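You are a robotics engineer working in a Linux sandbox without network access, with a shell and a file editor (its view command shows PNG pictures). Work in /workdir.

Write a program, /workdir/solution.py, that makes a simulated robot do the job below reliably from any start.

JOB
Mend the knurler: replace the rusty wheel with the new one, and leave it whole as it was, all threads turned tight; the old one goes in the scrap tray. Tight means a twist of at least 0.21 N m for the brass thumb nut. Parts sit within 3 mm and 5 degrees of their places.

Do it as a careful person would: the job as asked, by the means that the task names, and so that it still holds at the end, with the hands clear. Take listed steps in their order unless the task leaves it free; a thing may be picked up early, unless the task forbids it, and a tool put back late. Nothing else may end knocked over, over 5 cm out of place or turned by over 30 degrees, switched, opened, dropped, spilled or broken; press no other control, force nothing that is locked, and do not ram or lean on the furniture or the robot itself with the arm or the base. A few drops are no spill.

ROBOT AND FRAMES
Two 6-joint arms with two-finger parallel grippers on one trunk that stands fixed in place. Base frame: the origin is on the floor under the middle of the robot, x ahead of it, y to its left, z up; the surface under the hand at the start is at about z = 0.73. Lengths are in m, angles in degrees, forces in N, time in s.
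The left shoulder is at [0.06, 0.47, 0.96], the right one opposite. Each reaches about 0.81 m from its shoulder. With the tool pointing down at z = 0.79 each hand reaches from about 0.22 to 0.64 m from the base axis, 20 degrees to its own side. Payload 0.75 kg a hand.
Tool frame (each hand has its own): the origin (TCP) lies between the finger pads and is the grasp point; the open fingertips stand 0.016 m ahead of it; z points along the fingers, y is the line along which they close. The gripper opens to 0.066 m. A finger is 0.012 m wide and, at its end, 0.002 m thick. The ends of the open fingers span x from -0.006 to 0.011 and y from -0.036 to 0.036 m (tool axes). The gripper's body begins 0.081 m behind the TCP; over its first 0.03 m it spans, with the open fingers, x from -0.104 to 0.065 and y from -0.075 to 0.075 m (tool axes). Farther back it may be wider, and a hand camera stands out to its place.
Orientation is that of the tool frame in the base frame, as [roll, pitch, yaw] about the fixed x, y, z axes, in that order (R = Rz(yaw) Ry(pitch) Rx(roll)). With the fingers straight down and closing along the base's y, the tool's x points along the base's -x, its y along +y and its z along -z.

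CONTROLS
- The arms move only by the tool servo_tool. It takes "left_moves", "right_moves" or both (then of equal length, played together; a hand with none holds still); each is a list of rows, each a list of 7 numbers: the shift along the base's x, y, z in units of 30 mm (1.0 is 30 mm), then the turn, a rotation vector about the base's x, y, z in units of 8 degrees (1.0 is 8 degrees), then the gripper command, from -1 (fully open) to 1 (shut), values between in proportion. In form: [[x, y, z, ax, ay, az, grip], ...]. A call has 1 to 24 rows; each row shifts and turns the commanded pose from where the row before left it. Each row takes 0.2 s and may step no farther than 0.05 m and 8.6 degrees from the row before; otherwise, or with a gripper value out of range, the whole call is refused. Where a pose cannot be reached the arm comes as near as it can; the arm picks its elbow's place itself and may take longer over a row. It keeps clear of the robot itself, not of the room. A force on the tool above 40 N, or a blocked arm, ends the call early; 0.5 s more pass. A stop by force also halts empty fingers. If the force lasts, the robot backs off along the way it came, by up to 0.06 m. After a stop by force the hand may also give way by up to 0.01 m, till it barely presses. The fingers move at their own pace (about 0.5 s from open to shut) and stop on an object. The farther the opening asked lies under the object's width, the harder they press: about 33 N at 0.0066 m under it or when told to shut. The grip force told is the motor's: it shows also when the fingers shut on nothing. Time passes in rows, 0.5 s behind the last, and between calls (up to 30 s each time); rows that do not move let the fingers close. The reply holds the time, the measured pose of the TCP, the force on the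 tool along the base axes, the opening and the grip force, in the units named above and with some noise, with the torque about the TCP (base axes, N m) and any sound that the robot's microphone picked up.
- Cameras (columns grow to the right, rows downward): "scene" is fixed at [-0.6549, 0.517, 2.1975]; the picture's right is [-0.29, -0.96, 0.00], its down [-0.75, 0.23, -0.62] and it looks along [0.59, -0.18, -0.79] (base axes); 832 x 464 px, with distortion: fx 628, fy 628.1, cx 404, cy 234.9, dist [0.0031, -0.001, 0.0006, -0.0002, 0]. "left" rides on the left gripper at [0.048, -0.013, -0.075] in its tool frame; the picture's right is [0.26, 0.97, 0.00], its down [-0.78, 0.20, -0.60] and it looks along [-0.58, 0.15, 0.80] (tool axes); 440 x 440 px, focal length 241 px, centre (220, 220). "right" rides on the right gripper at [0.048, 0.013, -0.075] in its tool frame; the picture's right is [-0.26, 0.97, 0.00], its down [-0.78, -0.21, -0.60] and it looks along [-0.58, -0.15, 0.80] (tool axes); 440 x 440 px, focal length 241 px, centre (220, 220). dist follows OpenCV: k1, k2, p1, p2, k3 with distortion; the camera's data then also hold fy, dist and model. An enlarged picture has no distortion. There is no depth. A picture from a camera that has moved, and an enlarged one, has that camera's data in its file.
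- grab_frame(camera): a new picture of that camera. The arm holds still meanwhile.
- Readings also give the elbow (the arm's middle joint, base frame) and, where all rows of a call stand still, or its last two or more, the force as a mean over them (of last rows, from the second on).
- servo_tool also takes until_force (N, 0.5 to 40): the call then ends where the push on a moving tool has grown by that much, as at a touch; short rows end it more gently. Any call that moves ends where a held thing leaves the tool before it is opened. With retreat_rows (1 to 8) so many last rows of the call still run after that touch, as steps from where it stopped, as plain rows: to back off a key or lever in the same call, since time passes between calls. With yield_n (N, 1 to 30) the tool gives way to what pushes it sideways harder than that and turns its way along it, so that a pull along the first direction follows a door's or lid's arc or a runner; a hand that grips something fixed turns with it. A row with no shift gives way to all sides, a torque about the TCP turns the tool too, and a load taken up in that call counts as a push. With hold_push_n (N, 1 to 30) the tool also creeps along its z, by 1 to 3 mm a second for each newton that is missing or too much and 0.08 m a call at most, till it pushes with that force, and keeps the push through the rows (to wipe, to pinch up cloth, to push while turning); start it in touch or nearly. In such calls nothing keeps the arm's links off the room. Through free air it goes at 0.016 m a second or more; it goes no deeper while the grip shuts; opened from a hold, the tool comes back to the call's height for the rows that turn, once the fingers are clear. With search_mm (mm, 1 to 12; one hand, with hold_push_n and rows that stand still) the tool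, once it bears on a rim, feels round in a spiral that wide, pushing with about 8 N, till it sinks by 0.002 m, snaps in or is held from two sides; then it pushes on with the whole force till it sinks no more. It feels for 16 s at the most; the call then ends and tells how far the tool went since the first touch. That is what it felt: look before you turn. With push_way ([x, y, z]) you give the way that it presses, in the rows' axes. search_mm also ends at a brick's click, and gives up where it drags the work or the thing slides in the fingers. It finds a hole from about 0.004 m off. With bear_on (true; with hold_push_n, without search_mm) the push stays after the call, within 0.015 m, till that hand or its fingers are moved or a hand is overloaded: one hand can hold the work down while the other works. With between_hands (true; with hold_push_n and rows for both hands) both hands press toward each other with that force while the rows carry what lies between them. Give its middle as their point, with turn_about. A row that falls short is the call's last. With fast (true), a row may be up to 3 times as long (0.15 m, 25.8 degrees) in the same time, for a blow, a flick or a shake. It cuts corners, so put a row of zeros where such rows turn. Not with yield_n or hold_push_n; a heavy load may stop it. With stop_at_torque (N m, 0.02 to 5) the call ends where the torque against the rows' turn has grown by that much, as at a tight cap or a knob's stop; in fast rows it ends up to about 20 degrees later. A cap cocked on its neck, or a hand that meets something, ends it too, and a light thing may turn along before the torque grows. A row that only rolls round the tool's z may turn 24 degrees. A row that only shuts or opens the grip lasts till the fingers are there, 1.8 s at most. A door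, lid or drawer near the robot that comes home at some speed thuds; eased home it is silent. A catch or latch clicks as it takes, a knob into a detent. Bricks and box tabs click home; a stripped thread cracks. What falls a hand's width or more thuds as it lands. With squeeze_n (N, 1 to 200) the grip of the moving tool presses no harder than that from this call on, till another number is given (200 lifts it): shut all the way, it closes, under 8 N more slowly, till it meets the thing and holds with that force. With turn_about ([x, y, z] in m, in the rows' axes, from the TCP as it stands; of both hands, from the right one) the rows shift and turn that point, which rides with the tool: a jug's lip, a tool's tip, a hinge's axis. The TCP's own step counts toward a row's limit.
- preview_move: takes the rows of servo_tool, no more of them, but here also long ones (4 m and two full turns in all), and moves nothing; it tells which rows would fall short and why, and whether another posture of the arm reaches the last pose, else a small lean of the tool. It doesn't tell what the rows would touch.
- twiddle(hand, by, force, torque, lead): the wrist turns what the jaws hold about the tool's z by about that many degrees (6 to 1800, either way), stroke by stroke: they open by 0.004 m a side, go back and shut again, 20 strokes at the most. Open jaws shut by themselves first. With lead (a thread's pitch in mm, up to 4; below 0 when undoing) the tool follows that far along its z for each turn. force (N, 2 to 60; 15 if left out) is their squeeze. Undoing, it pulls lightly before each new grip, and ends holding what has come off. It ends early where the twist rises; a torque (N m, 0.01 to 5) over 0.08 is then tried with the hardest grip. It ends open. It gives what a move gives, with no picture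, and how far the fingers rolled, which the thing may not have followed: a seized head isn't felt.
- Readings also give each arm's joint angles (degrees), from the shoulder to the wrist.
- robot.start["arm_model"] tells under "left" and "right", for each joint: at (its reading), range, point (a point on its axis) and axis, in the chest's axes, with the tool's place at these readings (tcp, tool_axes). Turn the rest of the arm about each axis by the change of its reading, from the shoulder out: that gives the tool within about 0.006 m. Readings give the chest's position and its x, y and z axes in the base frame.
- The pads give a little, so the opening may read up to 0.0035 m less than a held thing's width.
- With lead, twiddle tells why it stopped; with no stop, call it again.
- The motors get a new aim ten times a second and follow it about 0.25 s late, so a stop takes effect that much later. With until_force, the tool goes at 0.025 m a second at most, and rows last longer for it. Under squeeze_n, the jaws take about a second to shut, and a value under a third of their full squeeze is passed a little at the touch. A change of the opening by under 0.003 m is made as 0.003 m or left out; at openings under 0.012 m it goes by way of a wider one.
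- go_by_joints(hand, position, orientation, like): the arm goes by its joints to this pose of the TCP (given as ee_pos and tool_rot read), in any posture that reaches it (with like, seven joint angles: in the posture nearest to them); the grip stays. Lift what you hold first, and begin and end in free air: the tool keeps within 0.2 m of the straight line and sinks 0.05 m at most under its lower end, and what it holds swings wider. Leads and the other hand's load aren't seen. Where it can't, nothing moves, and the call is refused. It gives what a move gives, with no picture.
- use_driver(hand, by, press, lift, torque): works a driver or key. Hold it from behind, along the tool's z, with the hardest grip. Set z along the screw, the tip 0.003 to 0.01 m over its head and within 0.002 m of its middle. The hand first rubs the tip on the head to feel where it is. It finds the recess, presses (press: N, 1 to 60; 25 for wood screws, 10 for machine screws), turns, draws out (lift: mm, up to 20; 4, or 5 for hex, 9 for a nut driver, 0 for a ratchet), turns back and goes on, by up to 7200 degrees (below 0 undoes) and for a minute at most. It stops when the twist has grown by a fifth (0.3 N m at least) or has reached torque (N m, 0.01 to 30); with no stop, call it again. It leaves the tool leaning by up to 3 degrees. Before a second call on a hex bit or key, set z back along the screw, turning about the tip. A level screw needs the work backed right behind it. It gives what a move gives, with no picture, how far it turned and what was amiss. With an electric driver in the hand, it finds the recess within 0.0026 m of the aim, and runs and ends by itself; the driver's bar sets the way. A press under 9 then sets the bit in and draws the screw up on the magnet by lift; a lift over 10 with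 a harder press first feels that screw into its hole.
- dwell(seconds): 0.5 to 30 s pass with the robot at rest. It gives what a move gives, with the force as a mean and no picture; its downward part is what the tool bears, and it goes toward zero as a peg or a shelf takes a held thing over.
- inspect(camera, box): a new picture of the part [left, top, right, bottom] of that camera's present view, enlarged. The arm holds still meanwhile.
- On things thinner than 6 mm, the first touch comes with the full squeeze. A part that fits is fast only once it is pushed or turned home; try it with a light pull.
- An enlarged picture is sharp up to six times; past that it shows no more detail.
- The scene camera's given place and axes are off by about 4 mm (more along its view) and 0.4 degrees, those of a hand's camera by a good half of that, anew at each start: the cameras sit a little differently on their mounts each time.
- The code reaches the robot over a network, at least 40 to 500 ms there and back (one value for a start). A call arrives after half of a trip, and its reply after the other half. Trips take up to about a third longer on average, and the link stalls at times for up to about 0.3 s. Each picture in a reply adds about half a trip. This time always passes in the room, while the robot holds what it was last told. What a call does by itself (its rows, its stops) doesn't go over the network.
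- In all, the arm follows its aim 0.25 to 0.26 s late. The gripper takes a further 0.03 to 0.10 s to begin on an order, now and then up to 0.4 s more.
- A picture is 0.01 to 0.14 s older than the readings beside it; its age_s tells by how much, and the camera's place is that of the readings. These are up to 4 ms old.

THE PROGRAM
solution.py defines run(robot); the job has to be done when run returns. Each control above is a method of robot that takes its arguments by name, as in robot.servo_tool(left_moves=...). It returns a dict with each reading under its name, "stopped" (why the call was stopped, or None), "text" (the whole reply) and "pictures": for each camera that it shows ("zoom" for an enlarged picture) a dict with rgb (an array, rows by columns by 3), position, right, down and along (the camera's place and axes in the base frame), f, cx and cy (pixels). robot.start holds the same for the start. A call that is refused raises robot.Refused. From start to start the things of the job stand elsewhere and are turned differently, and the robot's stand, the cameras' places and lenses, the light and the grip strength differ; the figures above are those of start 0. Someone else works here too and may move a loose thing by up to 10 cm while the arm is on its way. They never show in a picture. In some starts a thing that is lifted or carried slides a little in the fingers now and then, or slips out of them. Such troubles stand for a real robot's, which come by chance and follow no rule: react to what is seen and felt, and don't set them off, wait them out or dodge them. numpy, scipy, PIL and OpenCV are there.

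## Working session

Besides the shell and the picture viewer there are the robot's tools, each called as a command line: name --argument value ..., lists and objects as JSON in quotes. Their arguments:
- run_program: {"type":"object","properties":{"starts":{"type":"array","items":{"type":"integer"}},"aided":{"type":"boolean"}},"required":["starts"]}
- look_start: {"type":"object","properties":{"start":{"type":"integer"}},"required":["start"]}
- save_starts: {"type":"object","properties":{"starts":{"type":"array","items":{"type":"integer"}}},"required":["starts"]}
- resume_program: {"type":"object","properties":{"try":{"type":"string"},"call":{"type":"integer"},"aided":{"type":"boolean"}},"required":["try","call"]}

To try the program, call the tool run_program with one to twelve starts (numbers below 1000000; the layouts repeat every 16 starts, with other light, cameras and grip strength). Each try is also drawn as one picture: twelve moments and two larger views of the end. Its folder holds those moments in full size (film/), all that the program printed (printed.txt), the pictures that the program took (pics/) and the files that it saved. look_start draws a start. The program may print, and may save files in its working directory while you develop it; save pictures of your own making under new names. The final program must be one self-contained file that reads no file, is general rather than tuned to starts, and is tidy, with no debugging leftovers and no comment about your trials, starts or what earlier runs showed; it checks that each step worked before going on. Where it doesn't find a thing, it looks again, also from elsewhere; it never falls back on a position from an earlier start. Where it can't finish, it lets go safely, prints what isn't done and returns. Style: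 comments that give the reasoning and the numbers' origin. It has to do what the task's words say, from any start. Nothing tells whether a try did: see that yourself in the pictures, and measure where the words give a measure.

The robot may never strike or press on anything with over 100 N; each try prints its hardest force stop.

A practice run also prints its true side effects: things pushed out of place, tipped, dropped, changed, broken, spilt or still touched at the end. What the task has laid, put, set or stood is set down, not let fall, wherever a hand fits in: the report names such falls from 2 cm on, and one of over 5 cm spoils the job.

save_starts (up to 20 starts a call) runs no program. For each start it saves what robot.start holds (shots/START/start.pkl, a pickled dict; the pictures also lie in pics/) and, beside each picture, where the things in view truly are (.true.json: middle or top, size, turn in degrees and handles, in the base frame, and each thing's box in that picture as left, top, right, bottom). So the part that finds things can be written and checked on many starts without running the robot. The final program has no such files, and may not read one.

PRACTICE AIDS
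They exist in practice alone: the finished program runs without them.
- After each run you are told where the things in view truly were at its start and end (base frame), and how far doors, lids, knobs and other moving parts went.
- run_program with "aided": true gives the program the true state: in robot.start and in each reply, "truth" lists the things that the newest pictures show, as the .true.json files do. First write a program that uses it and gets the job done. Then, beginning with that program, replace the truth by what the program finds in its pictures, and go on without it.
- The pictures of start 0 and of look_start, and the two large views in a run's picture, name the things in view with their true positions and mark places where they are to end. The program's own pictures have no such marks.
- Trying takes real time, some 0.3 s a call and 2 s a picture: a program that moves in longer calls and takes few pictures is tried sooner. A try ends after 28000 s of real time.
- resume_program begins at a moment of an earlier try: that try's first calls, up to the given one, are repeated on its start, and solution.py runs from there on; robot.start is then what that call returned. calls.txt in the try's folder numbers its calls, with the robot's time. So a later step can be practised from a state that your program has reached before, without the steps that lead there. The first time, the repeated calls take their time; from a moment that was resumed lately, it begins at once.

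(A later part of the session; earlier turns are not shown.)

```bash
cd /workdir && cat src/p7_job.py
```

```text
# ---------------------------------------------------------------- the job

class Job:
    def __init__(self, robot):
        link = Link(robot)
        self.hands = [Hand(link, side) for side in ("left", "right")]
        self.hand = self.hands[0]
        self.bench = Bench()
        self.planner = Planner(self.bench, self.hands)

    # -- getting about

    def come_up(self, hand, **options):
        if hand.pose[2, 3] < TRAVEL - 8 * MM:
            hand.go(at_travel(hand.pose), **options)
        hand.regain_aim()

    def travel(self, hand, goal, **options):
        """Up, across at a height that clears everything on the table, and down."""
        miss = hand.off(goal)
        if norm(miss[:2]) > 15 * MM or norm(miss[3:]) > 20 * DEG:
            self.come_up(hand)
            if goal[2, 3] < TRAVEL - 8 * MM:
                hand.go(at_travel(goal), **options)
        hand.go(goal, **options)

    def use(self, hand):
        """Only one hand at a time fits over the work."""
        if hand is not self.hand and norm(self.hand.off(self.hand.home)[:3]) > 30 * MM:
            self.travel(self.hand, self.hand.home, pace=45 * MM)
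        self.hand = hand

    # -- looking

    def overview(self, point, yaw, hand=None, away=0.31):
        """A whole picture from high over this point, or None if the hand cannot get there."""
        hand = hand or self.planner.nearest_hand(point)
        pose = self.planner.vantage(hand, point, yaw, away)
        if pose is None:
            return None
        self.use(hand)
        self.travel(hand, pose, pace=45 * MM)
        if not hand.calibrated:
            hand.balance()
            hand.calibrate()
        return hand.look()

    def ahead(self):
        """The yaw that looks across the knurler, away from the robot."""
        return wrapped(yaw_of(self.bench.frame) + np.pi / 2, np.pi)

    def survey(self):
        """Find the knurler, the new wheel, the tray and the bare table."""
        bench = self.bench
        for x, y in ((0.42, 0.1), (0.42, -0.12), (0.34, 0.28), (0.34, -0.28), (0.32, 0.0), (0.54, 0.1), (0.54, -0.1)):
            view = self.overview(np.array([x, y, TABLE]), 0)
            if view and bench.discover(view):
                break
        else:
            raise Trouble("the knurler was not found")
        views = [view]
        ends = [carry(bench.frame, [x, 0, 0]) for x in (-0.11, 0.11)]
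        for end in sorted(ends, key=lambda end: self.planner.nearest_hand(end) is not self.hand):
            view = self.overview(end, self.ahead())
            if view and bench.fix(view, rough=True):
                views.append(view)
                for thing in (bench.new, bench.tray):
                    if thing.place is None:
                        bench.find(view, thing)
        bench.anchor(views)
        for thing in (bench.new, bench.tray):
            if thing.place is None:
                self.search(thing)
            note('found', thing.name, thing.pose[:3, 3] / MM, yaw_of(thing.pose) / DEG)
        for view in views:
            bench.chart(view)

    def search(self, thing, bases=(0.0,)):
        """Seek a thing from several sides, first where it was last."""
        bench = self.bench
        middle = bench.frame[:3, 3] if thing.place is None else np.r_[thing.pose[:2, 3], TABLE]
        carrier = self.hand if any(other.hand for other in bench.things) else None
        shifts = (0, 0), (0.07, 0), (-0.1, 0), (0, 0.14), (0, -0.14), (-0.1, 0.2), (-0.1, -0.2)
        sights = [(carry(level(middle, self.ahead()), [*shift, 0]), self.ahead()) for shift in shifts]
        # What has rolled up to the deck shows best to a camera that looks back.
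        sights += [(np.array([Deck.body.half[0] + 0.06, middle[1] + y, TABLE]), np.pi) for y in (0, 0.2, -0.2)]
        views = []
        for point, yaw in sights:
            view = self.overview(point, yaw, carrier)
            if view and (bench.fix(view, rough=True) or view.hand.fixed):
                views.append(view)
                if (thing.place is not None and bench.check(view.hand, thing, thing.pose)
                        or bench.find(view, thing, bases)):
                    return bench.chart(view)
        if thing in bench.nuts and any(bench.glimpse(view, thing, NutOnRim()) for view in views):
            try:
                self.drag(thing)
            finally:
                thing.shape = thing.forms[0]
            raise Setback(f"{thing.name} stood on its rim")
        raise Trouble(f"{thing.name} was not found")

    def introduce(self, hand):
        """Measure a hand's error from well above the knurler."""
        for away, aside in ((0.22, 0), (0.3, 30 * DEG), (0.3, -30 * DEG)):
            view = self.overview(self.bench.frame[:3, 3], self.ahead() + aside, hand, away)
            if view and self.bench.fix(view, rough=True):
                return
        raise Trouble(f"the {hand.side} hand's camera did not make out the knurler")

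    def take_bearings(self, hand, goal, **options):
        """The hand's error changes with its posture, so measure it near the goal: from the spot
        round about where the fingers and their load hide least of the knurler."""
        bench = self.bench

        def worth(pose):
            load = [(thing.shape, pose @ thing.place) for thing in bench.things if thing.hand]
            edges = visible_edges(hand.would_see(pose), bench.knurler(), bench.frame, load)
            seen = sum(np.sqrt(edge.weight * len(points)) for edge, points, _, _ in edges)
            return seen - norm(gap(pose, goal)[:2]) / (8 * MM) - 100 * (hand.to_spare(pose) < 4 * MM)

        shifts = [pose_of([x * MM, y * MM, 0]) for x in (-35, 0, 35) for y in (-35, 0, 35)]
        pose = max((at_travel(goal @ shift) for shift in shifts), key=worth)
        self.use(hand)
        for _ in range(2):
            self.travel(hand, pose, **options)
            view = hand.look(bench.corners())
            if bench.fix(view) or bench.fix(view, rough=True):
                return
            self.introduce(hand)
        raise Trouble("the knurler could not be made out from near")

    # -- taking and laying

    def holds(self, hand, thing):
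        """Whether it is gripped squarely. The pads give, so the opening may read 3.5 mm less than its width."""
        return -3.5 * MM < hand.width - thing.shape.width < 2.5 * MM

    def lost(self, thing):
        """Whether it has left the fingers altogether: they shut on nothing, or on the peg that it was on."""
        return thing.hand.width < 0.55 * thing.shape.width

    def on_pegs(self, thing):
        return self.bench.on_pegs(thing, thing.pose)

    def approach(self, thing, leg, opening):
        """Come over the thing and make sure where it is. Gives the hand's pose for taking it."""
        hand, shape, take = leg.hand, thing.shape, leg.take
        if self.on_pegs(thing):
            self.take_bearings(hand, take @ inverse(leg.grasp), width=opening)
            return take @ inverse(leg.grasp)
        self.use(hand)
        # Someone may be moving it just now, so it has to be seen twice in the same place.
        for _ in range(4):
            self.travel(hand, raised(take @ inverse(leg.grasp), shape.height + 20 * MM), width=opening)
            expected = thing.pose
            if not self.bench.check(hand, thing, expected) or thing.shape is not shape:
                raise Setback(f"{thing.name} no longer lies as it did")
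            # It is taken about its middle as if it lay level, which keeps the fingertips off the table.
            half, moved = UP * shape.height / 2, gap(thing.pose, expected)
            take = level(carry(thing.pose, half) - half, yaw_of(take) + moved[5] * (not shape.body.round))
            if norm(moved[:2]) < 12 * MM:
                break
        return take @ inverse(leg.grasp)

    def pick(self, thing, leg):
        hand, shape = leg.hand, thing.shape
        goal = self.approach(thing, leg, shape.width + OPENING)
        self.travel(hand, raised(goal, 7 * MM))
        askew = (5 if shape.body.round else 1) * DEG
        hand.settle(goal, leg.grasp[:3, 3], 1.2 * MM, min(0.65 * shape.low, 2.5 * MM), askew)
        hand.set_width(0)
        if not self.holds(hand, thing):
            note('grip', thing.name, hand.side, hand.width)
            raise Setback(f"the fingers missed {thing.name}")
        thing.held(hand, squared(inverse(hand.pose) @ thing.pose, leg.grasp))
        note('grip', thing.name, hand.side, hand.width, mmdeg(gap(thing.place, leg.grasp)), hand.reading('grasp_force'))
        hand.go(at_travel(hand.pose), pace=10 * MM)
        note('lifted', hand.width, mmdeg(hand.off(at_travel(goal))), hand.reading('wrist_force'))
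        if not self.holds(hand, thing):
            raise Setback(f"{thing.name} did not come along")
        if norm(gap(thing.place, leg.grasp)[3:]) > 8 * DEG:
            raise Setback(f"{thing.name} sits askew in the fingers")

    def drag(self, thing):
        """Where the fingers find no room round a part, their shut tips press on it and draw it clear.
        That also topples one that stands on its rim."""
        leg = self.planner.way_clear(thing)
        if not leg.hand.fixed:
            self.introduce(leg.hand)
        hand, shift = leg.hand, pose_of(gap(leg.put, leg.take)[:3])
        goal = self.approach(thing, leg, 2 * OPENING + thing.shape.width)
        hand.go(raised(goal, 10 * MM), width=0)
        hand.settle(raised(goal, 7 * MM), leg.grasp[:3, 3], 1.5 * MM, 3 * MM, np.pi)
        hand.press(4, 12 * MM)
        note('drag', mmdeg(hand.off(goal)), shift[:3, 3] / MM)
        hand.go(shift @ hand.pose, pace=4 * MM, hold_push_n=4, push_way=[0, 0, -1])
        note('dragged', mmdeg(hand.off(goal)), hand.reading('wrist_force'))
        hand.guess_aim(0.0)
        thing.rests(shift @ thing.pose)
        self.come_up(hand)

    def press(self, thing, force, depth=0.0, **options):
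        thing.hand.press(force, depth, **options)
        if self.lost(thing):
            raise Setback(f"{thing.name} has left the fingers")

    def let_go(self, thing, pose):
        hand = self.hand
        thing.rests(pose)
        hand.set_width(thing.shape.width + OPENING)
        self.come_up(hand, pace=15 * MM)

    def set_down(self, thing, place):
        """Away from the knurler a hand may be 10 mm off in height, so the thing is lowered by touch."""
        hand = thing.hand
        self.bench.check_held(thing)
        goal = place @ inverse(thing.place)
        if hand.to_spare(goal) < 1 * MM:
            raise Setback(f"the place for {thing.name} is out of reach")
        self.travel(hand, raised(goal, 18 * MM))
        self.press(thing, 4, 28 * MM)
        miss, square = gap(thing.pose, place), self.holds(hand, thing)
        note('down', thing.name, mmdeg(miss))
        if miss[2] > 15 * MM and square:
            raise Setback(f"something is under {thing.name}")
        self.let_go(thing, nudged(place, miss * [1, 1, 0, 0, 0, 1]))
        if not square:
            raise Setback(f"{thing.name} had shifted in the fingers")

    def park(self, thing, place):
        hand, bench = thing.hand, self.bench
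        self.travel(hand, at_travel(place @ inverse(thing.place)))
        bench.chart(hand.look())
        if self.planner.room_at(thing, place[None, :3, 3], yaw_of(place))[0] < 6 * MM:
            raise Setback("the spot is no longer free")
        self.set_down(thing, place)

    def scrap(self, thing, place):
        hand, tray = thing.hand, self.bench.tray
        self.travel(hand, at_travel(place @ inverse(thing.place)))
        expected = tray.pose
        if not self.bench.check(hand, tray, expected):
            self.search(tray)
        if norm(gap(tray.pose, expected)[:2]) > 15 * MM:
            raise Setback("the tray has been moved")
        self.set_down(thing, nudged(place, gap(tray.pose, expected) * [1, 1, 0, 0, 0, 1]))

    def line_up(self, thing, place):
        """Bring the part over its pegs and lower it 4 mm past their tops."""
        hand, shape = thing.hand, thing.shape
        entry = raised(place, shape.entry - thing.seat[2])
        self.take_bearings(hand, entry @ inverse(thing.place))
        self.bench.check_held(thing)
        goal, point = entry @ inverse(thing.place), thing.place[:3, 3]
        self.travel(hand, raised(goal, 12 * MM))
        # If enough of the knurler shows from here, this is the better measure. The arm may sway as a
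        # picture is taken, so one that moves the part by much is checked by another.
        for _ in range(3):
            before = thing.pose
            self.bench.fix(hand.look(self.bench.corners()))
            note('close', mmdeg(gap(thing.pose, before)))
            if norm(gap(thing.pose, before)[:2]) < 1.5 * MM:
                break
        # The last step may stray by more than the 1.5 mm that the holes' chamfers take up.
        for _ in range(4):
            hand.settle(raised(goal, 3 * MM), point, 0.6 * MM, 1.5 * MM, (5 if shape.body.round else 0.4) * DEG, 8)
            note('lined', 'T', mmdeg(gap(thing.pose, entry)))
            if norm(gap(thing.pose, entry)[:2]) > 3 * MM:
                raise Setback(f"{thing.name} could not be lined up")
            hand.creep(raised(goal, -4 * MM), point)
            miss = gap(thing.pose, entry)
            note('peck', mmdeg(miss), hand.reading('wrist_force'))
            if norm(miss[:2]) < 1.5 * MM or miss[2] < -2 * MM:
                break

    def mount(self, thing, place):
        """Slip a wheel or the bridge over its pegs. Where it lands on them or sticks half way, the
        hand feels round for the holes."""
        self.line_up(thing, place)
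        self.press(thing, 12, gap(thing.pose, place)[2])
        for searches in range(4):
            miss = gap(thing.pose, place)
            note('sink', mmdeg(miss))
            if norm(miss[:2]) > 7 * MM or miss[2] > 3 * MM and searches == 3:
                raise Setback(f"{thing.name} did not go down its pegs")
            if miss[2] <= 3 * MM:
                break
            self.press(thing, 12, search_mm=5)
        self.let_go(thing, place)
        self.confirm(thing)

    def confirm(self, thing):
        """See that the part sits in its place, well within the 3 mm and 5 degrees that are allowed."""
        bench, hand = self.bench, self.hand
        seat = bench.seat_of(thing)
        for yaw, away in ((yaw_of(hand.pose) + np.pi, 0.08), (self.ahead(), 0.14)):
            view = self.overview(seat[:3, 3] + UP * thing.shape.height, yaw, hand, away)
            if (view and bench.fix(view) and bench.check(hand, thing, seat, spread(1, 3, 2, 2))
                    and norm(gap(thing.pose, seat)[:3]) < 2.5 * MM and tilt_of(thing.pose) < 4 * DEG):
                return thing.rests(seat, seated=True)
        raise Setback(f"{thing.name} does not sit in its place")

    def bring(self, thing, places, lay, steepest=24 * DEG):
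        """Take the thing to one of the places and lay it there. Where no one hand reaches both ends
        without leaning more than this, it is first put where both hands reach."""
        planner, moved = self.planner, False
        for _ in range(5):
            leg = planner.leg(thing, places, steepest) or (planner.leg(thing, places) if moved else None)
            halfway = None if leg else planner.stopover(thing, places)
            leg = halfway or leg or planner.leg(thing, places)
            if leg is None and thing.hand is None and not self.on_pegs(thing):
                self.drag(thing)
                raise Setback(f"{thing.name} had to be drawn clear first")
            if leg is None:
                break
            note('leg', thing.name, leg.hand.side, leg.cost, 'lean', tilt_of(leg.grasp @ pointing((0, 0, 0), 0)) / DEG, not halfway, 'take', None if leg.take is None else yaw_of(leg.take) / DEG, 'put', carry(inverse(self.bench.frame), leg.put[:3, 3]) / MM, yaw_of(leg.put) / DEG)
            if not leg.hand.fixed:
                self.introduce(leg.hand)
                continue
            if thing.hand is None:
                self.pick(thing, leg)
            if not halfway:
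                return lay(thing, leg.put)
            self.park(thing, leg.put)
            moved = True
        raise Trouble(f"there is no way to move {thing.name}")

    def spots_for(self, thing):
        return self.planner.spots(thing, [thing.hand or self.planner.nearest_hand(thing.pose[:3, 3])])

    def set_aside(self, thing):
        self.bring(thing, self.spots_for(thing), self.park, np.inf)

    def throw_out(self, thing):
        """If it has slipped into the tray, too near a wall for the fingers, it may stay there."""
        tray = self.bench.tray.pose
        places = [raised(tray, TABLE + Tray.floor - tray[2, 3])]
        inside = distance(Tray.body, carry(inverse(tray) @ thing.pose, UP * thing.shape.height / 2)) < 0
        if thing.hand or not inside or self.planner.leg(thing, places):
            self.bring(thing, places, self.scrap)

    def put_in(self, thing):
        """A thing that is still held from a failed attempt may have shifted, so it is taken afresh. At
        a lean of over 9 degrees it would hide most of the knurler from the camera."""
        if thing.hand:
            self.set_aside(thing)
        self.bring(thing, [self.bench.seat_of(thing)], self.mount, 9 * DEG)

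    def lay_flat(self, thing):
        """The bridge or a wheel that stands on its edge has most likely rolled a quarter turn off the
        knurler. It is stood on a free spot and pushed back over with shut fingers; it topples once its
        top has gone about as far as it is thick."""
        shape, back = thing.shape, np.sign(carry(inverse(thing.pose), self.bench.frame[:3, 3])[1])

        def topple(thing, place):
            hand, grasp = thing.hand, thing.place
            self.park(thing, place)
            steps = -shape.width / 2 - 21 * MM, 12 * MM, (shape.width + shape.height) / 2
            before, behind, flat = (thing.pose @ pose_of([0, back * y, 0]) for y in steps)
            self.travel(hand, before @ inverse(grasp), width=0)
            hand.go(behind @ inverse(grasp), pace=5 * MM)
            thing.shape = thing.forms[0]
            thing.rests(flat)
            self.come_up(hand)

        spots = self.spots_for(thing)
        roomy = [spot for spot in spots if self.planner.room_at(thing, spot[None, :3, 3], yaw_of(spot)) > shape.height]
        self.bring(thing, roomy or spots, topple, np.inf)

    # -- the thumb nuts

    def go_to_stud(self, nut, height):
        """Go round the nut, which is this high over its seat. Gives the hand, its pose for the seated
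        nut in the middle of a stroke, and half a stroke."""
        hand = self.planner.nearest_hand(nut.pose[:3, 3])
        if not hand.fixed:
            self.introduce(hand)
        hand, middle, lean = self.planner.at_stud(nut)
        self.take_bearings(hand, middle, width=nut.shape.width + OPENING)
        self.travel(hand, raised(middle, height + 3 * MM))
        nut.rests(raised(self.bench.seat_of(nut), height))
        return hand, middle, half_stroke(lean)

    def grip_nut(self, nut, hand, middle, start):
        """Open, roll the wrist to start, and shut round the nut again."""
        hand.roll(start - hand.rolled, width=nut.shape.width + OPENING)
        hand.settle(turned(middle, -start), (0, 0, 0), 1.5 * MM, 2.3 * MM, np.pi)
        note('regrip', mmdeg(hand.off(turned(middle, -start))))
        hand.set_width(0)
        if not self.holds(hand, nut):
            raise Setback("the fingers missed a thumb nut")

    def unscrew(self, nut):
        """Turn till a light pull finds the nut free. It is tried after each stroke that may have ended
        the thread, since a free nut could fall off its stud if the fingers opened for another."""
        seat = self.bench.seat_of(nut)
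        fast_till = THREAD - PITCH / 4 if nut.seated else 0
        risen = np.clip(gap(nut.pose, seat)[2], 0, THREAD)
        hand, middle, half = self.go_to_stud(nut, risen)
        while risen < 2.5 * THREAD:
            nut.rests(raised(seat, min(risen, THREAD)))
            self.grip_nut(nut, hand, raised(middle, min(risen, THREAD)), -half)
            grasp = squared(inverse(hand.pose) @ nut.pose, grasp_of(nut.shape, 0))
            hand.roll(2 * half)
            note('stroke', hand.width, hand.rolled / DEG)
            risen += PITCH * half / np.pi
            if risen > fast_till and hand.gives():
                nut.held(hand, grasp)
                if not self.holds(hand, nut):
                    raise Setback("a thumb nut has slid in the fingers")
                return
        raise Trouble("a thumb nut does not come off")

    def hand_over(self, nut, _place):
        """Pass an upturned nut to the other hand, fingertips to fingertips, which turns it over."""
        giver, upright = nut.hand, nut.forms[0]
        taker, = (hand for hand in self.hands if hand is not giver)
        grasp = pose_of([PAD_OFF, 0, 0]) @ grasp_of(upright, 0)
        self.travel(giver, giver.home)
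        taker.set_width(nut.shape.width + 2 * OPENING)
        try:
            taker.go_by_joints(taker.meeting @ pose_of([0, 0, -0.11]))
            giver.go_by_joints(giver.meeting @ grasp_of(nut.shape, 0) @ inverse(nut.place))
            # Neither hand's error is known in this posture, and both add up to some centimetres. So the
            # taker goes by what it sees of the nut: it stops less and less short, and seeks less widely.
            seen = pose_of(carry(nut.pose, UP * upright.height), (taker.pose @ grasp)[:3, :3])
            for short, wide in [(50, 70), (20, 30)] + [(0, 14)] * 5:
                guess, doubt = inverse(taker.pose) @ seen, spread(wide, wide, 0.5, 0.5)
                found = self.bench.in_tool(taker, OfferedNut(), guess, doubt, wide * MM)
                note('meet', short, found.share, found.count, mmdeg(gap(found.pose, inverse(taker.pose) @ seen)), 'miss', mmdeg(gap(found.pose, grasp)), 'sig', mmdeg(found.sigma))
                if found.share < 0.3 or not self.holds(giver, nut):
                    raise Setback("the hands did not find each other")
                if abs(gap(found.pose, grasp)[:3]).max() < 2.5 * MM:
                    break
                seen = taker.pose @ found.pose
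                taker.go(seen @ inverse(grasp) @ pose_of([0, 0, -short * MM]), pace=8 * MM)
            taker.set_width(0)
            note('passed', taker.width, giver.width)
            if not self.holds(taker, nut):
                taker.set_width(nut.shape.width + 2 * OPENING)
                raise Setback("the other hand missed a thumb nut")
            nut.shape, self.hand = upright, taker
            nut.held(taker, found.pose)
            giver.set_width(nut.shape.width + OPENING)
        finally:
            for hand in (giver, taker):
                hand.go(hand.pose @ pose_of([0, 0, -50 * MM]), pace=10 * MM)
            for hand in (giver, taker):
                hand.go_by_joints(hand.home)

    def turn_over(self, nut):
        for hand in self.hands:
            if not hand.fixed:
                self.introduce(hand)
        spots = self.planner.spots(nut, self.hands)
        self.bring(nut, spots, self.hand_over, 9 * DEG)
        self.bring(nut, spots, self.park)

    def start_nut(self, nut, place):
        """Press the nut lightly on its stud and turn it, and see that a light pull finds it fast."""
        hand = nut.hand
        self.line_up(nut, place)
        hand.roll(max(-half_stroke(tilt_of(hand.pose @ pointing((0, 0, 0), 0))), -STROKE - hand.rolled))
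        note('started', mmdeg(gap(nut.pose, place)), hand.reading('wrist_force'))
        if hand.gives():
            raise Setback("a thumb nut did not catch its thread")
        self.let_go(nut, raised(self.bench.seat_of(nut), THREAD))

    def tighten(self, nut):
        """Run the nut down till the twist rises or the thread is used up, then pull it tight."""
        hand, middle, half = self.go_to_stud(nut, THREAD)
        left = THREAD / PITCH
        while left > -3:
            left -= half / np.pi
            self.grip_nut(nut, hand, raised(middle, max(left * PITCH, 0)), half)
            # A stop takes 0.25 s, so the last turn and a half go slowly.
            met = hand.roll(-2 * half, turning=(22 if left > 1.5 else 8) * DEG, stop_at_torque=0.12)
            note('stroke', met, left, hand.width, hand.rolled / DEG)
            if (met or left < -0.5) and self.wring(nut, hand, middle):
                return self.let_go(nut, self.bench.seat_of(nut))
        raise Setback("a thumb nut does not get tight")

    def wring(self, nut, hand, middle):
        """Tells whether a slow turn meets a twist well over what is asked. The stop counts from the
        call's start, so a new grip first unloads the wrist. The twist grows by 0.018 N m a degree;
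        fingers of usual strength slip at 0.4 N m, and for weaker ones there is a second, lower aim."""
        note('met', hand.rolled / DEG)
        for torque in (TIGHT + 0.09, TIGHT + 0.02):
            self.grip_nut(nut, hand, middle, 18 * DEG)
            if hand.roll(-34 * DEG, turning=1.5 * DEG, stop_at_torque=torque):
                note('wrung', torque, hand.rolled / DEG - 18)
                return True
        return False

    # -- the whole job

    def persist(self, step, thing):
        """Do a step; after a setback, sort things out and begin it anew."""
        for attempt in range(8):
            try:
                if attempt:
                    self.recover(thing)
                return step(thing)
            except Setback as setback:
                print(f"Trying again: {setback}")
                note('SETBACK', setback)
        raise Trouble(f"too much went wrong with {thing.name}")

    def comes_along(self, thing):
        """Come up with the thing if it is still in the fingers; if it holds back, it is fast on its pegs."""
        if thing.hand and not self.lost(thing):
            with suppress(Setback):
                self.come_up(thing.hand)
                return True
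        return False

    def recover(self, thing):
        """Come up, and if the thing is not in the hand, find where and how it lies."""
        if not self.comes_along(thing):
            # What has left the fingers is first sought straight below, on its seat or on the table.
            fall = thing.pose[2, 3] - TABLE - thing.seat[2] * self.on_pegs(thing) if thing.hand else 0
            self.let_go(thing, raised(thing.pose, -fall))
            self.search(thing, (0.0, 14 * MM, thing.seat[2]))
        if isinstance(thing.shape, (BridgeOnEdge, WheelOnRim)):
            self.lay_flat(thing)

    def take_off(self, nut):
        if nut.hand is None and self.on_pegs(nut):
            self.unscrew(nut)
        self.set_aside(nut)

    def screw_on(self, nut):
        """A nut that is found on its stud after a setback may sit askew, so it comes off first."""
        if nut.hand is None and self.on_pegs(nut):
            self.unscrew(nut)
        if nut.hand:
            self.set_aside(nut)
        if nut.shape is not nut.forms[0]:
            self.turn_over(nut)
        self.bring(nut, [self.bench.seat_of(nut)], self.start_nut, 9 * DEG)
        self.tighten(nut)
        self.confirm(nut)

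    def prepare(self):
        bench = self.bench
        for hand in self.hands:
            hand.go_by_joints(hand.home)
        self.survey()
        self.planner.berth = next(iter(self.spots_for(bench.bridge)), None)
        bench.nuts.sort(key=lambda nut: self.planner.nearest_hand(nut.pose[:3, 3]) is not self.hand)

    def mend(self):
        """Work through the steps; self.to_do keeps those that are left."""
        bench = self.bench
        self.to_do = [
            ("find the parts", self.prepare),
            ("take off the first thumb nut", lambda: self.persist(self.take_off, bench.nuts[0])),
            ("take off the second thumb nut", lambda: self.persist(self.take_off, bench.nuts[1])),
            ("lift off the bridge", lambda: self.persist(self.set_aside, bench.bridge)),
            ("lay the rusty wheel in the tray", lambda: self.persist(self.throw_out, bench.old)),
            ("put in the new wheel", lambda: self.persist(self.put_in, bench.new)),
            ("put back the bridge", lambda: self.persist(self.put_in, bench.bridge)),
            ("screw on the first thumb nut", lambda: self.persist(self.screw_on, bench.nuts[0])),
            ("screw on the second thumb nut", lambda: self.persist(self.screw_on, bench.nuts[1])),
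        ]
        while self.to_do:
            self.to_do[0][1]()
            del self.to_do[0]

    def withdraw(self):
        """Lay down whatever is held, and take the hand away."""
        hand = self.hand
        for thing in self.bench.things:
            if thing.hand is not None and not self.lost(thing):
                try:
                    self.set_aside(thing)
                except (Setback, Trouble):
                    with suppress(Setback):
                        hand.rise(TABLE - thing.pose[2, 3] - 3 * MM, pace=6 * MM, until_force=12)
        hand.set_width(hand.width + OPENING)
        self.travel(hand, hand.home)


def run(robot):
    job = Job(robot)
    try:
        job.mend()
    except Exception as trouble:  # Whatever it is, the hands still have to let go safely.
        note('GAVE UP', trouble, _tb.format_exc())
        print(f"Stopped: {trouble}. Not done: {', '.join(name for name, _ in job.to_do)}.")
    with suppress(Setback, robot.Refused):
        job.withdraw()
```

```bash
cd /workdir && cat src/p2_edges.py src/p3_shapes.py
```

```text
# ---------------------------------------------------------------- pictures and edges

class View:
    """A picture with its camera's pose, and the pixels that the fingers cover."""

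    def __init__(self, picture, gains=1.0):
        self.rgb = cv2.GaussianBlur((picture["rgb"] * gains).astype(np.float32), (0, 0), 0.7)
        self.focal = picture["f"]
        self.centre = np.array([picture["cx"], picture["cy"]])
        self.size = np.array(self.rgb.shape[1::-1])
        axes = np.column_stack([picture["right"], picture["down"], picture["along"]])
        self.pose = pose_of(picture["position"], square_up(axes))
        self.covered = np.zeros(self.rgb.shape[:2], np.uint8)

    def placed(self, pose):
        other = copy.copy(self)
        other.pose = pose
        return other

    def without(self, hulls):
        """The same view, with these convex sets of points covered as well."""
        other = copy.copy(self)
        other.covered = self.covered.copy()
        for hull in hulls:
            if carry(inverse(self.pose), hull)[:, 2].min() > 0:
                outline = cv2.convexHull(np.clip(self.pixels(hull), -9999, 9999).astype(np.int32))
                cv2.fillConvexPoly(other.covered, outline, 1)
        return other

    def pixels(self, points):
        seen = carry(inverse(self.pose), points)
        return seen[..., :2] / np.maximum(seen[..., 2:], 1e-4) * self.focal + self.centre

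    def shows(self, pixels, border=4):
        inside = ((pixels > border) & (pixels < self.size - border)).all(-1)
        index = np.clip(pixels, 0, self.size - 1).astype(int)
        return inside & (self.covered[index[..., 1], index[..., 0]] == 0)

    def colours(self, pixels):
        # Pixel middles lie at halves in the camera's figures, at whole numbers in OpenCV's.
        at = (pixels - 0.5).astype(np.float32)
        return cv2.remap(self.rgb, at[..., 0], at[..., 1], cv2.INTER_LINEAR,
                         borderMode=cv2.BORDER_REPLICATE)


Tone = namedtuple("Tone", "red blue light")


def tone(rgb):
    """Log ratios of red and blue to green, which light and shade leave alone, and log brightness."""
    logs = np.log(rgb + 6)
    return Tone(logs[..., 0] - logs[..., 1], logs[..., 2] - logs[..., 1], logs.mean(-1))


# Each camera is balanced so that the table shows in this tone.
WOOD = Tone(0.22, -0.19, 4.45)


def against_wood(view, pixels):
    return Tone(*(value - usual for value, usual in zip(tone(view.colours(pixels)), WOOD)))


def over(value, limit, soft=0.04):
    """A soft 'value > limit', from 0 to 1."""
    return 0.5 + 0.5 * np.tanh((value - limit) / (2 * soft))


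# How well the tones just inside (a) and outside (b) an edge suit its kind.
EDGE_KINDS = {
    "green": lambda a, b: over(-a.red, 0.02) * over(b.red - a.red, 0.12),
    "yellow": lambda a, b: over(-a.blue, 0.35) * over(b.blue - a.blue, 0.22),
    "yellow top": lambda a, b: over(-a.blue, 0.35) * over(a.light - b.light, 0.15),
    "brass": lambda a, b: over(-a.blue, 0.15) * over(b.blue - a.blue, 0.09),
    "red": lambda a, b: over(a.red, 0.3) * over(a.red - b.red, 0.15),
    "washer": lambda a, b: over(a.light - b.light, 0.2) * over(-b.red, 0.05),
    "bright": lambda a, b: over(a.light - b.light, 0.15),
    "dark": lambda a, b: over(b.light - a.light, 0.2),
    "tint": lambda a, b: over(abs(a.red - b.red) + abs(a.blue - b.blue), 0.15),
    "any": lambda a, b: over(abs(a.light - b.light) + abs(a.blue - b.blue), 0.15),
}

# Points on an edge, its direction there, the way out of the face that it bounds, and its weight.
Edge = namedtuple("Edge", "kind points along out weight")
Fit = namedtuple("Fit", "pose share count sigma")


def line_edge(kind, start, end, out, weight=1.0, step=1.5 * MM):
    start, end = np.array(start, float), np.array(end, float)
    count = max(2, int(norm(end - start) / step))
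    points = start + ((np.arange(count) + 0.5) / count)[:, None] * (end - start)
    return Edge(kind, points, np.tile(unit(end - start), (count, 1)), np.tile(out, (count, 1)), weight)


def ring_edge(kind, middle, radius, weight=1.0):
    count = 12 * max(2, int(radius / (3 * MM)))
    angle = (np.arange(count) + 0.5) * 2 * np.pi / count
    out = np.column_stack([np.cos(angle), np.sin(angle), 0 * angle])
    return Edge(kind, middle + radius * out, np.cross(UP, out), out, weight)


def visible_edges(view, shape, pose, blockers):
    """Per edge of the shape: the edge, and its visible points with their pixels and normals."""
    eye = view.pose[:3, 3]
    edges = shape.edges(carry(inverse(pose), eye))
    points = carry(pose, np.vstack([edge.points for edge in edges]))
    free = view.shows(view.pixels(points))
    # An edge is tested from 2 mm nearer to the eye, so that its own solid does not hide it.
    points += 2 * MM * unit(eye - points)
    for other, place in [(shape, pose), *blockers]:
        back = inverse(place)
        for solid in other.solids:
            free &= ~hides(solid, carry(back, points), carry(back, eye))
    for edge, shown in zip(edges, np.split(free, np.cumsum([len(edge.points) for edge in edges]))):
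        if shown.any():
            pixels, ahead, outside = (view.pixels(carry(pose, (edge.points + 1e-4 * step)[shown]))
                                      for step in (0, edge.along, edge.out))
            normals = unit(ahead - pixels)[:, ::-1] * [-1, 1]
            normals *= np.sign(((outside - pixels) * normals).sum(1))[:, None]
            yield edge, edge.points[shown], pixels, normals


def seek_edges(view, kind, pixels, normals, reach):
    """How far along each normal (pixels) the best edge of this kind lies, and whether there is one."""
    steps = np.arange(-np.ceil(reach) - 3, np.ceil(reach) + 3.1, 0.5)
    line = pixels[:, None] + steps[None, :, None] * normals[:, None]
    side = (normals[:, ::-1] * [-1, 1])[:, None]
    profile = sum(view.colours(line + k * side) for k in (-1, 0, 1)) / 3
    steps = steps[6:-6]
    slope = norm(profile[:, 7:-5] - profile[:, 5:-7], axis=-1)
    peak = np.zeros(slope.shape, bool)
    peak[:, 1:-1] = (slope[:, 1:-1] >= slope[:, :-2]) & (slope[:, 1:-1] > slope[:, 2:])
    suits = EDGE_KINDS[kind](tone(profile[:, 2:-10]), tone(profile[:, 10:-2]))
    score = peak * suits * slope / (slope + 10) * np.exp(-0.8 * (steps / reach) ** 2)
    rows, best = np.arange(len(pixels)), np.clip(score.argmax(1), 1, len(steps) - 2)
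    before, at, after = (slope[rows, best + k] for k in (-1, 0, 1))
    fraction = np.clip((before - after) / (2 * (before - 2 * at + after) - 1e-9), -0.5, 0.5)
    return steps[best] + 0.5 * fraction, score[rows, best] > 0.15


def slide(view, shape, pose, reach, blockers=()):
    """The pose shifted across the line of sight, by up to reach (m), to where its edges suit best."""
    depth = carry(inverse(view.pose), pose[:3, 3])[2]
    span = reach / depth * view.focal
    step = max(1.0, span / 25)
    shifts = np.stack(np.meshgrid(*[np.arange(-span, span + step, step)] * 2), -1)
    straddle = max(2.0, 1.3 * MM / depth * view.focal, step)
    score, middle = np.zeros(shifts.shape[:2]), []
    for edge, points, pixels, normals in visible_edges(view, shape, pose, blockers):
        middle.append(points)
        at = pixels[::3, None] + shifts.reshape(1, -1, 2)
        across = straddle * normals[::3, None]
        suits = EDGE_KINDS[edge.kind](tone(view.colours(at - across)), tone(view.colours(at + across)))
        score += (suits * view.shows(at)).sum(0).reshape(score.shape)
    if not middle:
        return pose
    score = cv2.GaussianBlur(score, (0, 0), 1.0) * (1 - 0.1 * (norm(shifts, axis=-1) / span) ** 2)
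    shift = shifts[np.unravel_index(score.argmax(), score.shape)]
    depth = carry(inverse(view.pose) @ pose, np.vstack(middle).mean(0))[2]
    return pose_of(view.pose[:3, :2] @ shift * depth / view.focal) @ pose


def fit(views, shape, guess, sigma, start=None, pivot=None, blockers=(), reach=4 * MM):
    """The shape's pose from its edges in the views. guess and sigma are what was known before
    (turns about pivot); the search begins at start, reach wide, and narrows."""
    pivot = guess[:3, 3] if pivot is None else pivot
    pose = guess if start is None else start
    reaches = [reach * 0.6 ** k for k in range(9) if reach * 0.6 ** k > 0.7 * MM] + [0.6 * MM] * 2
    for width in reaches:
        found, sought = [], np.zeros(2)
        for view in views:
            for edge, points, pixels, normals in visible_edges(view, shape, pose, blockers):
                scale = view.focal / carry(inverse(view.pose) @ pose, points)[:, 2].mean()
                wide = max(2.0, width * scale)
                offsets, good = seek_edges(view, edge.kind, pixels, normals, wide)
                # Long straight edges also fit a shape that has slid along them, so the edges that
                # face along the shape and those that face across it are counted apart.
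                facing = (normals @ (view.pixels(carry(pose, points[0] + np.eye(3)[:2] * MM)) - pixels[0]).T) ** 2
                facing /= facing.sum(1, keepdims=True)
                sought += facing.sum(0)
                # An edge is placed to 0.3 px, and a shape is only so true.
                noise = np.hypot(0.3, shape.true_to * scale) / np.sqrt(edge.weight)
                found.append((view, points[good], (pixels + offsets[:, None] * normals)[good],
                              normals[good], facing[good], noise, max(1.5 * noise, wide / 4)))
        for _ in range(4):
            moved = gap(pose @ inverse(guess) @ pose_of(pivot), pose_of(pivot))
            centre = pivot + moved[:3]
            normal, pull, count = np.diag(sigma ** -2.0), moved / sigma ** 2, np.zeros(2)
            for view, points, targets, normals, facing, noise, outlier in found:
                points = carry(pose, points)
                seen = carry(inverse(view.pose), points)
                miss = ((view.pixels(points) - targets) * normals).sum(1)
                slope = np.column_stack([normals, -(normals * seen[:, :2]).sum(1) / seen[:, 2]])
                slope = (slope * view.focal / seen[:, 2:]) @ view.pose[:3, :3].T
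                rows = np.hstack([slope, np.cross(points - centre, slope)])
                # Neighbours on an edge share their errors, so ten count as one.
                weights = 0.1 / noise ** 2 / (1 + (miss / outlier) ** 2)
                normal, pull = normal + rows.T @ (weights[:, None] * rows), pull + rows.T @ (weights * miss)
                count += facing[abs(miss) < 2.5 * noise].sum(0)
            pose = nudged(pose, -np.linalg.solve(normal, pull), centre)
    return Fit(pose, (count / (sought + 3)).min(), count.sum(), np.sqrt(np.diag(inverse(normal))))


# ---------------------------------------------------------------- the things

TABLE = 0.73
# The sizes were measured in enlarged pictures. The knurler's frame has its origin on the table
# under the axle, x along the bridge and z up; a thing's frame lies in the middle of its underside.
STUDS = (-58 * MM, 58 * MM)
STUD_TOP, AXLE_TOP = 67.5 * MM, 63 * MM
WHEEL_SEAT, BRIDGE_SEAT, NUT_SEAT = 28 * MM, 51 * MM, 61 * MM
# The studs are M8, and stand 6 mm deep in a nut.
PITCH, THREAD = 1.25 * MM, 6 * MM
TIGHT = 0.21
FINGERTIP = 16 * MM
# The fingers open 7 mm a side round a part.
OPENING = 14 * MM
# The fingers' middle lies this far along the tool's x from the wrist's axis (seen by rolling the wrist).
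PAD_OFF = 3.4 * MM


class Shape:
    """A shape has solids and edges(eye). One that is sought also has body (its outline), looks(tone),
    which tells how well a colour suits its top, and sure (the share of its edges that has to fit).
    A part has width (between the fingers), low (the fingertips' height over its underside), pad (its
    middle along the tool's x), aside (how far from its middle it is held) and entry (the height at
    which it meets its pegs)."""
    solids, true_to, sure, aside = (), 0.1 * MM, 0.4, 0.0


def sides_of(half):
    """A rectangle's four sides, as their two ends and the way out."""
    corners = np.array([[1, -1, 0], [1, 1, 0], [-1, 1, 0], [-1, -1, 0]]) * [*half[:2], 0]
    for start, end in zip(corners, np.roll(corners, -1, 0)):
        yield start, end, unit(start + end)


class Nut(Shape):
    # It is held on the wrist's axis, so that rolling the wrist turns it in place.
    height, width, low, pad, entry = 16 * MM, 29 * MM, 6 * MM, 0.0, STUD_TOP
    rim = height
    body = cylinder(15 * MM, 0, height)
    solids = [body]

    def edges(self, eye):
        # The hole's chamfer, from 4.2 to 4.95 mm, may look as light as the face or as dark as the bore.
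        return [ring_edge("bright", UP * self.rim, 13.97 * MM), ring_edge("dark", UP * self.height, 4.6 * MM, 0.25)]

    def looks(self, tone):
        # Its face mirrors the lamps, or else shows as dull brass.
        return over(-tone.red, 0.07) * np.maximum(over(tone.light, 0.45, 0.08), over(-tone.blue, -0.02))


class UpturnedNut(Nut):
    """A nut that has landed on its face, with its collar up."""
    rim, low = 10 * MM, 2 * MM
    solids = [cylinder(15 * MM, 0, rim), cylinder(8.6 * MM, 0, Nut.height)]


class NutOnRim(Nut):
    """A nut that stands on its rim, mostly against what it fell from. It is only known as a brass
    patch round its middle, which may be as thin as its rim."""
    height = 30 * MM
    body = cylinder(11 * MM, 0, height)

    def looks(self, tone):
        return over(-tone.blue, 0.08, 0.02)


class OfferedNut(Nut):
    """A nut that is held out sideways mirrors no lamp, so it is known by its outline alone."""
    solids, true_to = (), 0.25 * MM

    def edges(self, eye):
        # On the camera's side the outline is the rear edge of the 10 mm rim, elsewhere its front edge.
        ring = ring_edge("brass", UP * (self.rim - 0.7 * MM), 14.8 * MM)
        return [ring._replace(points=ring.points - np.outer(ring.out @ eye > 15 * MM, 8.6 * MM * UP))]


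class Bridge(Shape):
    # The wheel's rim stands out 1 mm under it, so the fingertips must not reach past its underside.
    height, width, low, pad, entry = 10 * MM, 32 * MM, 2 * MM, PAD_OFF, STUD_TOP
    body = box(75 * MM, 16 * MM, 0, height)
    solids = [body]

    def edges(self, eye):
        top = UP * self.height
        edges = [ring_edge("any", top, 5.2 * MM)] + [ring_edge("any", top + [x, 0, 0], 4.4 * MM) for x in STUDS]
        for start, end, out in sides_of(self.body.half):
            side_shows = (eye - start) @ out / eye[2]
            if side_shows < 0:
                edges.append(line_edge("yellow", start + top, end + top, out))
            elif side_shows > 0.1:
                edges.append(line_edge("yellow top", start + top, end + top, out))
                edges.append(line_edge("yellow", start, end, out, 0.5))
        return edges

    def looks(self, tone):
        return over(-tone.blue, 0.2) * over(-abs(tone.red), -0.17) * over(tone.light, 0)


class BridgeOnEdge(Bridge):
    """A bridge that has landed on its long side. Should it stand against the knurler, the fingers
    still find room above the base and between the wheel and a post; its near end is then under the camera."""
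    height, width, low, aside = 32 * MM, 10 * MM, 19 * MM, -33 * MM
    body = box(75 * MM, 5 * MM, 0, height)
    solids, sure = [body], 0.65

    def edges(self, eye):
        """Its foot lies in deep shade, so only its light top is used, with as many points on an end as on a side."""
        top = UP * self.height
        return [line_edge("yellow top", start + top, end + top, out, step=norm(end - start) / 36)
                for start, end, out in sides_of(self.body.half)]


class Wheel(Shape):
    # The pads sink between its teeth, so it reads 1.5 mm narrower than it is.
    height, width, low, pad, entry = 22 * MM, 46.5 * MM, 5 * MM, PAD_OFF, AXLE_TOP
    body = cylinder(24 * MM, 0, height)
    solids = [body]

    def edges(self, eye):
        # The face mirrors the room, so it may be lighter or darker than its chamfers.
        return [ring_edge("any", UP * self.height, radius * MM) for radius in (21.25, 5.9)]

    def looks(self, tone):
        return over(tone.light, 0.3, 0.08) * over(tone.blue, 0.07)


class RustyWheel(Wheel):
    def looks(self, tone):
        return over(-tone.light, 0.2, 0.08) * over(tone.red, 0.0)


class WheelOnRim(Shape):
    """A wheel that stands on its rim, with its axis along y."""
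    height, width, low, pad = 48 * MM, 22 * MM, 26 * MM, PAD_OFF
    body = box(24 * MM, 11 * MM, 0, height)
    true_to, sure = 0.3 * MM, 0.65

    def __init__(self, wheel):
        self.looks = wheel.looks

    def edges(self, eye):
        """Its faces mirror the table, so only the outline of its 20 mm band of teeth is used."""
        radius, middle, axis = 23.6 * MM, self.body.middle, np.array([0, 1, 0])
        to_eye = complex(*(eye - middle)[[2, 0]])
        angles = np.angle(to_eye) + np.linspace(-1, 1, 24) * np.arccos(radius / abs(to_eye))
        out = np.column_stack([np.sin(angles), 0 * angles, np.cos(angles)])
        arc = middle + radius * out
        sides = [Edge("any", arc + 10 * MM * way, np.cross(axis, out), np.tile(way, (24, 1)), 1.0)
                 for way in (-axis, axis)]
        # Every tooth is a step in brightness, so the band's ends are told by colour.
        ends = [line_edge("tint", arc[k] - 9 * MM * axis, arc[k] + 9 * MM * axis, out[k], step=MM) for k in (0, -1)]
        return sides + ends


class TopOf(Shape):
    """A part as shut fingertips meet it from above, which they may do at any yaw."""
    body, width, pad = cylinder(0, 0, 0), -OPENING, PAD_OFF

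    def __init__(self, shape):
        self.low = shape.height


class Tray(Shape):
    height, floor, true_to, sure = 30 * MM, 4 * MM, 0.6 * MM, 0.33
    body = box(50 * MM, 60 * MM, 0, height)
    solids = [box(*np.array(wall) * MM) for side in (-1, 1)
              for wall in ((2.5, 60, 0, 30, side * 47.5, 0), (50, 2.5, 0, 30, 0, side * 57.5))]

    def edges(self, eye):
        """Its rim is a light bead, 2.4 mm wide, over shaded walls; the corners are rounded."""
        edges = []
        for start, end, out in sides_of(self.body.half - 0.8 * MM):
            ends = np.array([start, end]) + np.outer([12 * MM, -12 * MM], unit(end - start)) + UP * 29.5 * MM
            outside_shows = (eye - start) @ out / eye[2]
            if outside_shows < 0.05:
                edges.append(line_edge("red", *ends, out, step=2.5 * MM))
            if outside_shows < -0.1:
                edges.append(line_edge("bright", *(ends - 2.4 * MM * out), -out, step=2.5 * MM))
            if outside_shows > 0.1:
                edges.append(line_edge("bright", *ends, out, step=2.5 * MM))
        return edges

    def looks(self, tone):
        return over(tone.red, 0.2)


class Knurler(Shape):
    """The fixed base with its pegs, together with the parts that are known to sit on it."""
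    fixed = ([box(95 * MM, 40 * MM, 0, 13.5 * MM), cylinder(12 * MM, 0, WHEEL_SEAT), cylinder(5 * MM, 0, AXLE_TOP)]
             + [cylinder(radius * MM, 0, top, x) for x in STUDS for radius, top in ((10, BRIDGE_SEAT), (4, STUD_TOP))])

    def __init__(self, seated=()):
        self.seated = list(seated)
        self.solids = self.fixed + [shape.body._replace(middle=shape.body.middle + seat) for shape, seat in self.seated]

    def edges(self, eye):
        edges = [ring_edge("any", UP * AXLE_TOP, 3.58 * MM)]
        edges += [ring_edge("any", [x, 0, STUD_TOP], 3 * MM) for x in STUDS]
        edges += [ring_edge("washer", np.array([x, y, 15.3]) * MM, 6.36 * MM) for x in (-83, 83) for y in (-28, 28)]
        # The base's rim is rounded by 2 mm; where its dark side shows, the outline is not used.
        for start, end, out in sides_of(np.array([93, 38]) * MM):
            start, end = start + UP * 12 * MM, end + UP * 12 * MM
            if (eye - start) @ out < 0:
                graze = unit(np.cross(end - start, eye - start))
                graze *= 2 * MM * np.sign(graze @ out)
                edges.append(line_edge("green", start + graze, end + graze, out, 0.3, 2.5 * MM))
        for shape, seat in self.seated:
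            if not isinstance(shape, RustyWheel):
                edges += [edge._replace(points=edge.points + seat) for edge in shape.edges(eye - seat)]
        return edges


class Deck(Shape):
    """The robot's own deck in the base frame, measured with a hand's camera. It overhangs the table,
    but the arm keeps out from under it."""
    body = box(0.18, 0.6, TABLE, 0.84)
    solids = [body]


class Gripper(Shape):
    """The gripper in the tool's frame; its fingers were measured in enlarged pictures."""

    def __init__(self, width):
        self.width = width

    def both(self, points):
        points = np.array(points) * MM + [PAD_OFF, self.width / 2, 0]
        return [points * [1, side, 1] for side in (-1, 1)]

    def edges(self, eye):
        ends = self.both([[3.9, 0, 16], [-3.9, 0, 16], [-5.3, 0.15, 14.5], [-12.7, 2.2, -6],
                          [5.1, 3.3, 14.5], [9.8, 11.1, -6]])
        outs = np.array([[0, -1, 0], [-1, -1, 0], [1, 1, 0]])
        return [line_edge("dark", *points[2 * k:2 * k + 2], outs[k] * [1, side, 1], step=0.6 * MM)
                for side, points in zip((-1, 1), ends) for k in range(3)]

    def blades(self):
        """Points on the two tapered blades, from the tips to the knuckles."""
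        tip = [[x, y, 16.7] for x in (-5.5, 0, 5.5) for y in (-0.5, 3.5)]
        root = [[x, y, -46] for x in (-28, -3, 21) for y in (-0.5, 29)]
        return self.both(np.linspace(tip, root, 8).reshape(-1, 3))

    def hulls(self):
        """Convex pieces that hold what the camera sees of the fingers."""
        return self.blades() + self.both([[x, y, z] for x in (-20, 20) for y in (0, 34) for z in (-42, -62)])

    def outline(self):
        """The points that could meet something: blades, camera housing and body."""
        housing = box(17 * MM, 30 * MM, -85 * MM, -51 * MM, 48 * MM)
        body = np.array([[x, y, -81] for x in range(-105, 66, 17) for y in (-75, 0, 75)]) * MM
        return np.vstack([*self.blades(), rim_of(housing)[16:], body])


class Thing:
    """A part or the tray, and where it is: in a hand, on its seat in the knurler, or loose. Of its
    forms the first is the right way up, and shape is the present one; it can only have taken another
    once it has been held."""

    def __init__(self, name, shape, fallen=None, seat=None):
        self.name, self.shape, self.fallen, self.forms = name, shape, fallen, [shape]
        self.seat = None if seat is None else np.array(seat, float)
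        self.seated, self.hand, self.place = False, None, None

    @property
    def pose(self):
        return self.place if self.hand is None else self.hand.pose @ self.place

    def rests(self, pose, seated=False):
        self.seated, self.hand, self.place = seated, None, pose

    def held(self, hand, pose_in_tool):
        self.seated, self.hand, self.place = False, hand, pose_in_tool
        self.forms[1:] = [self.fallen]
```

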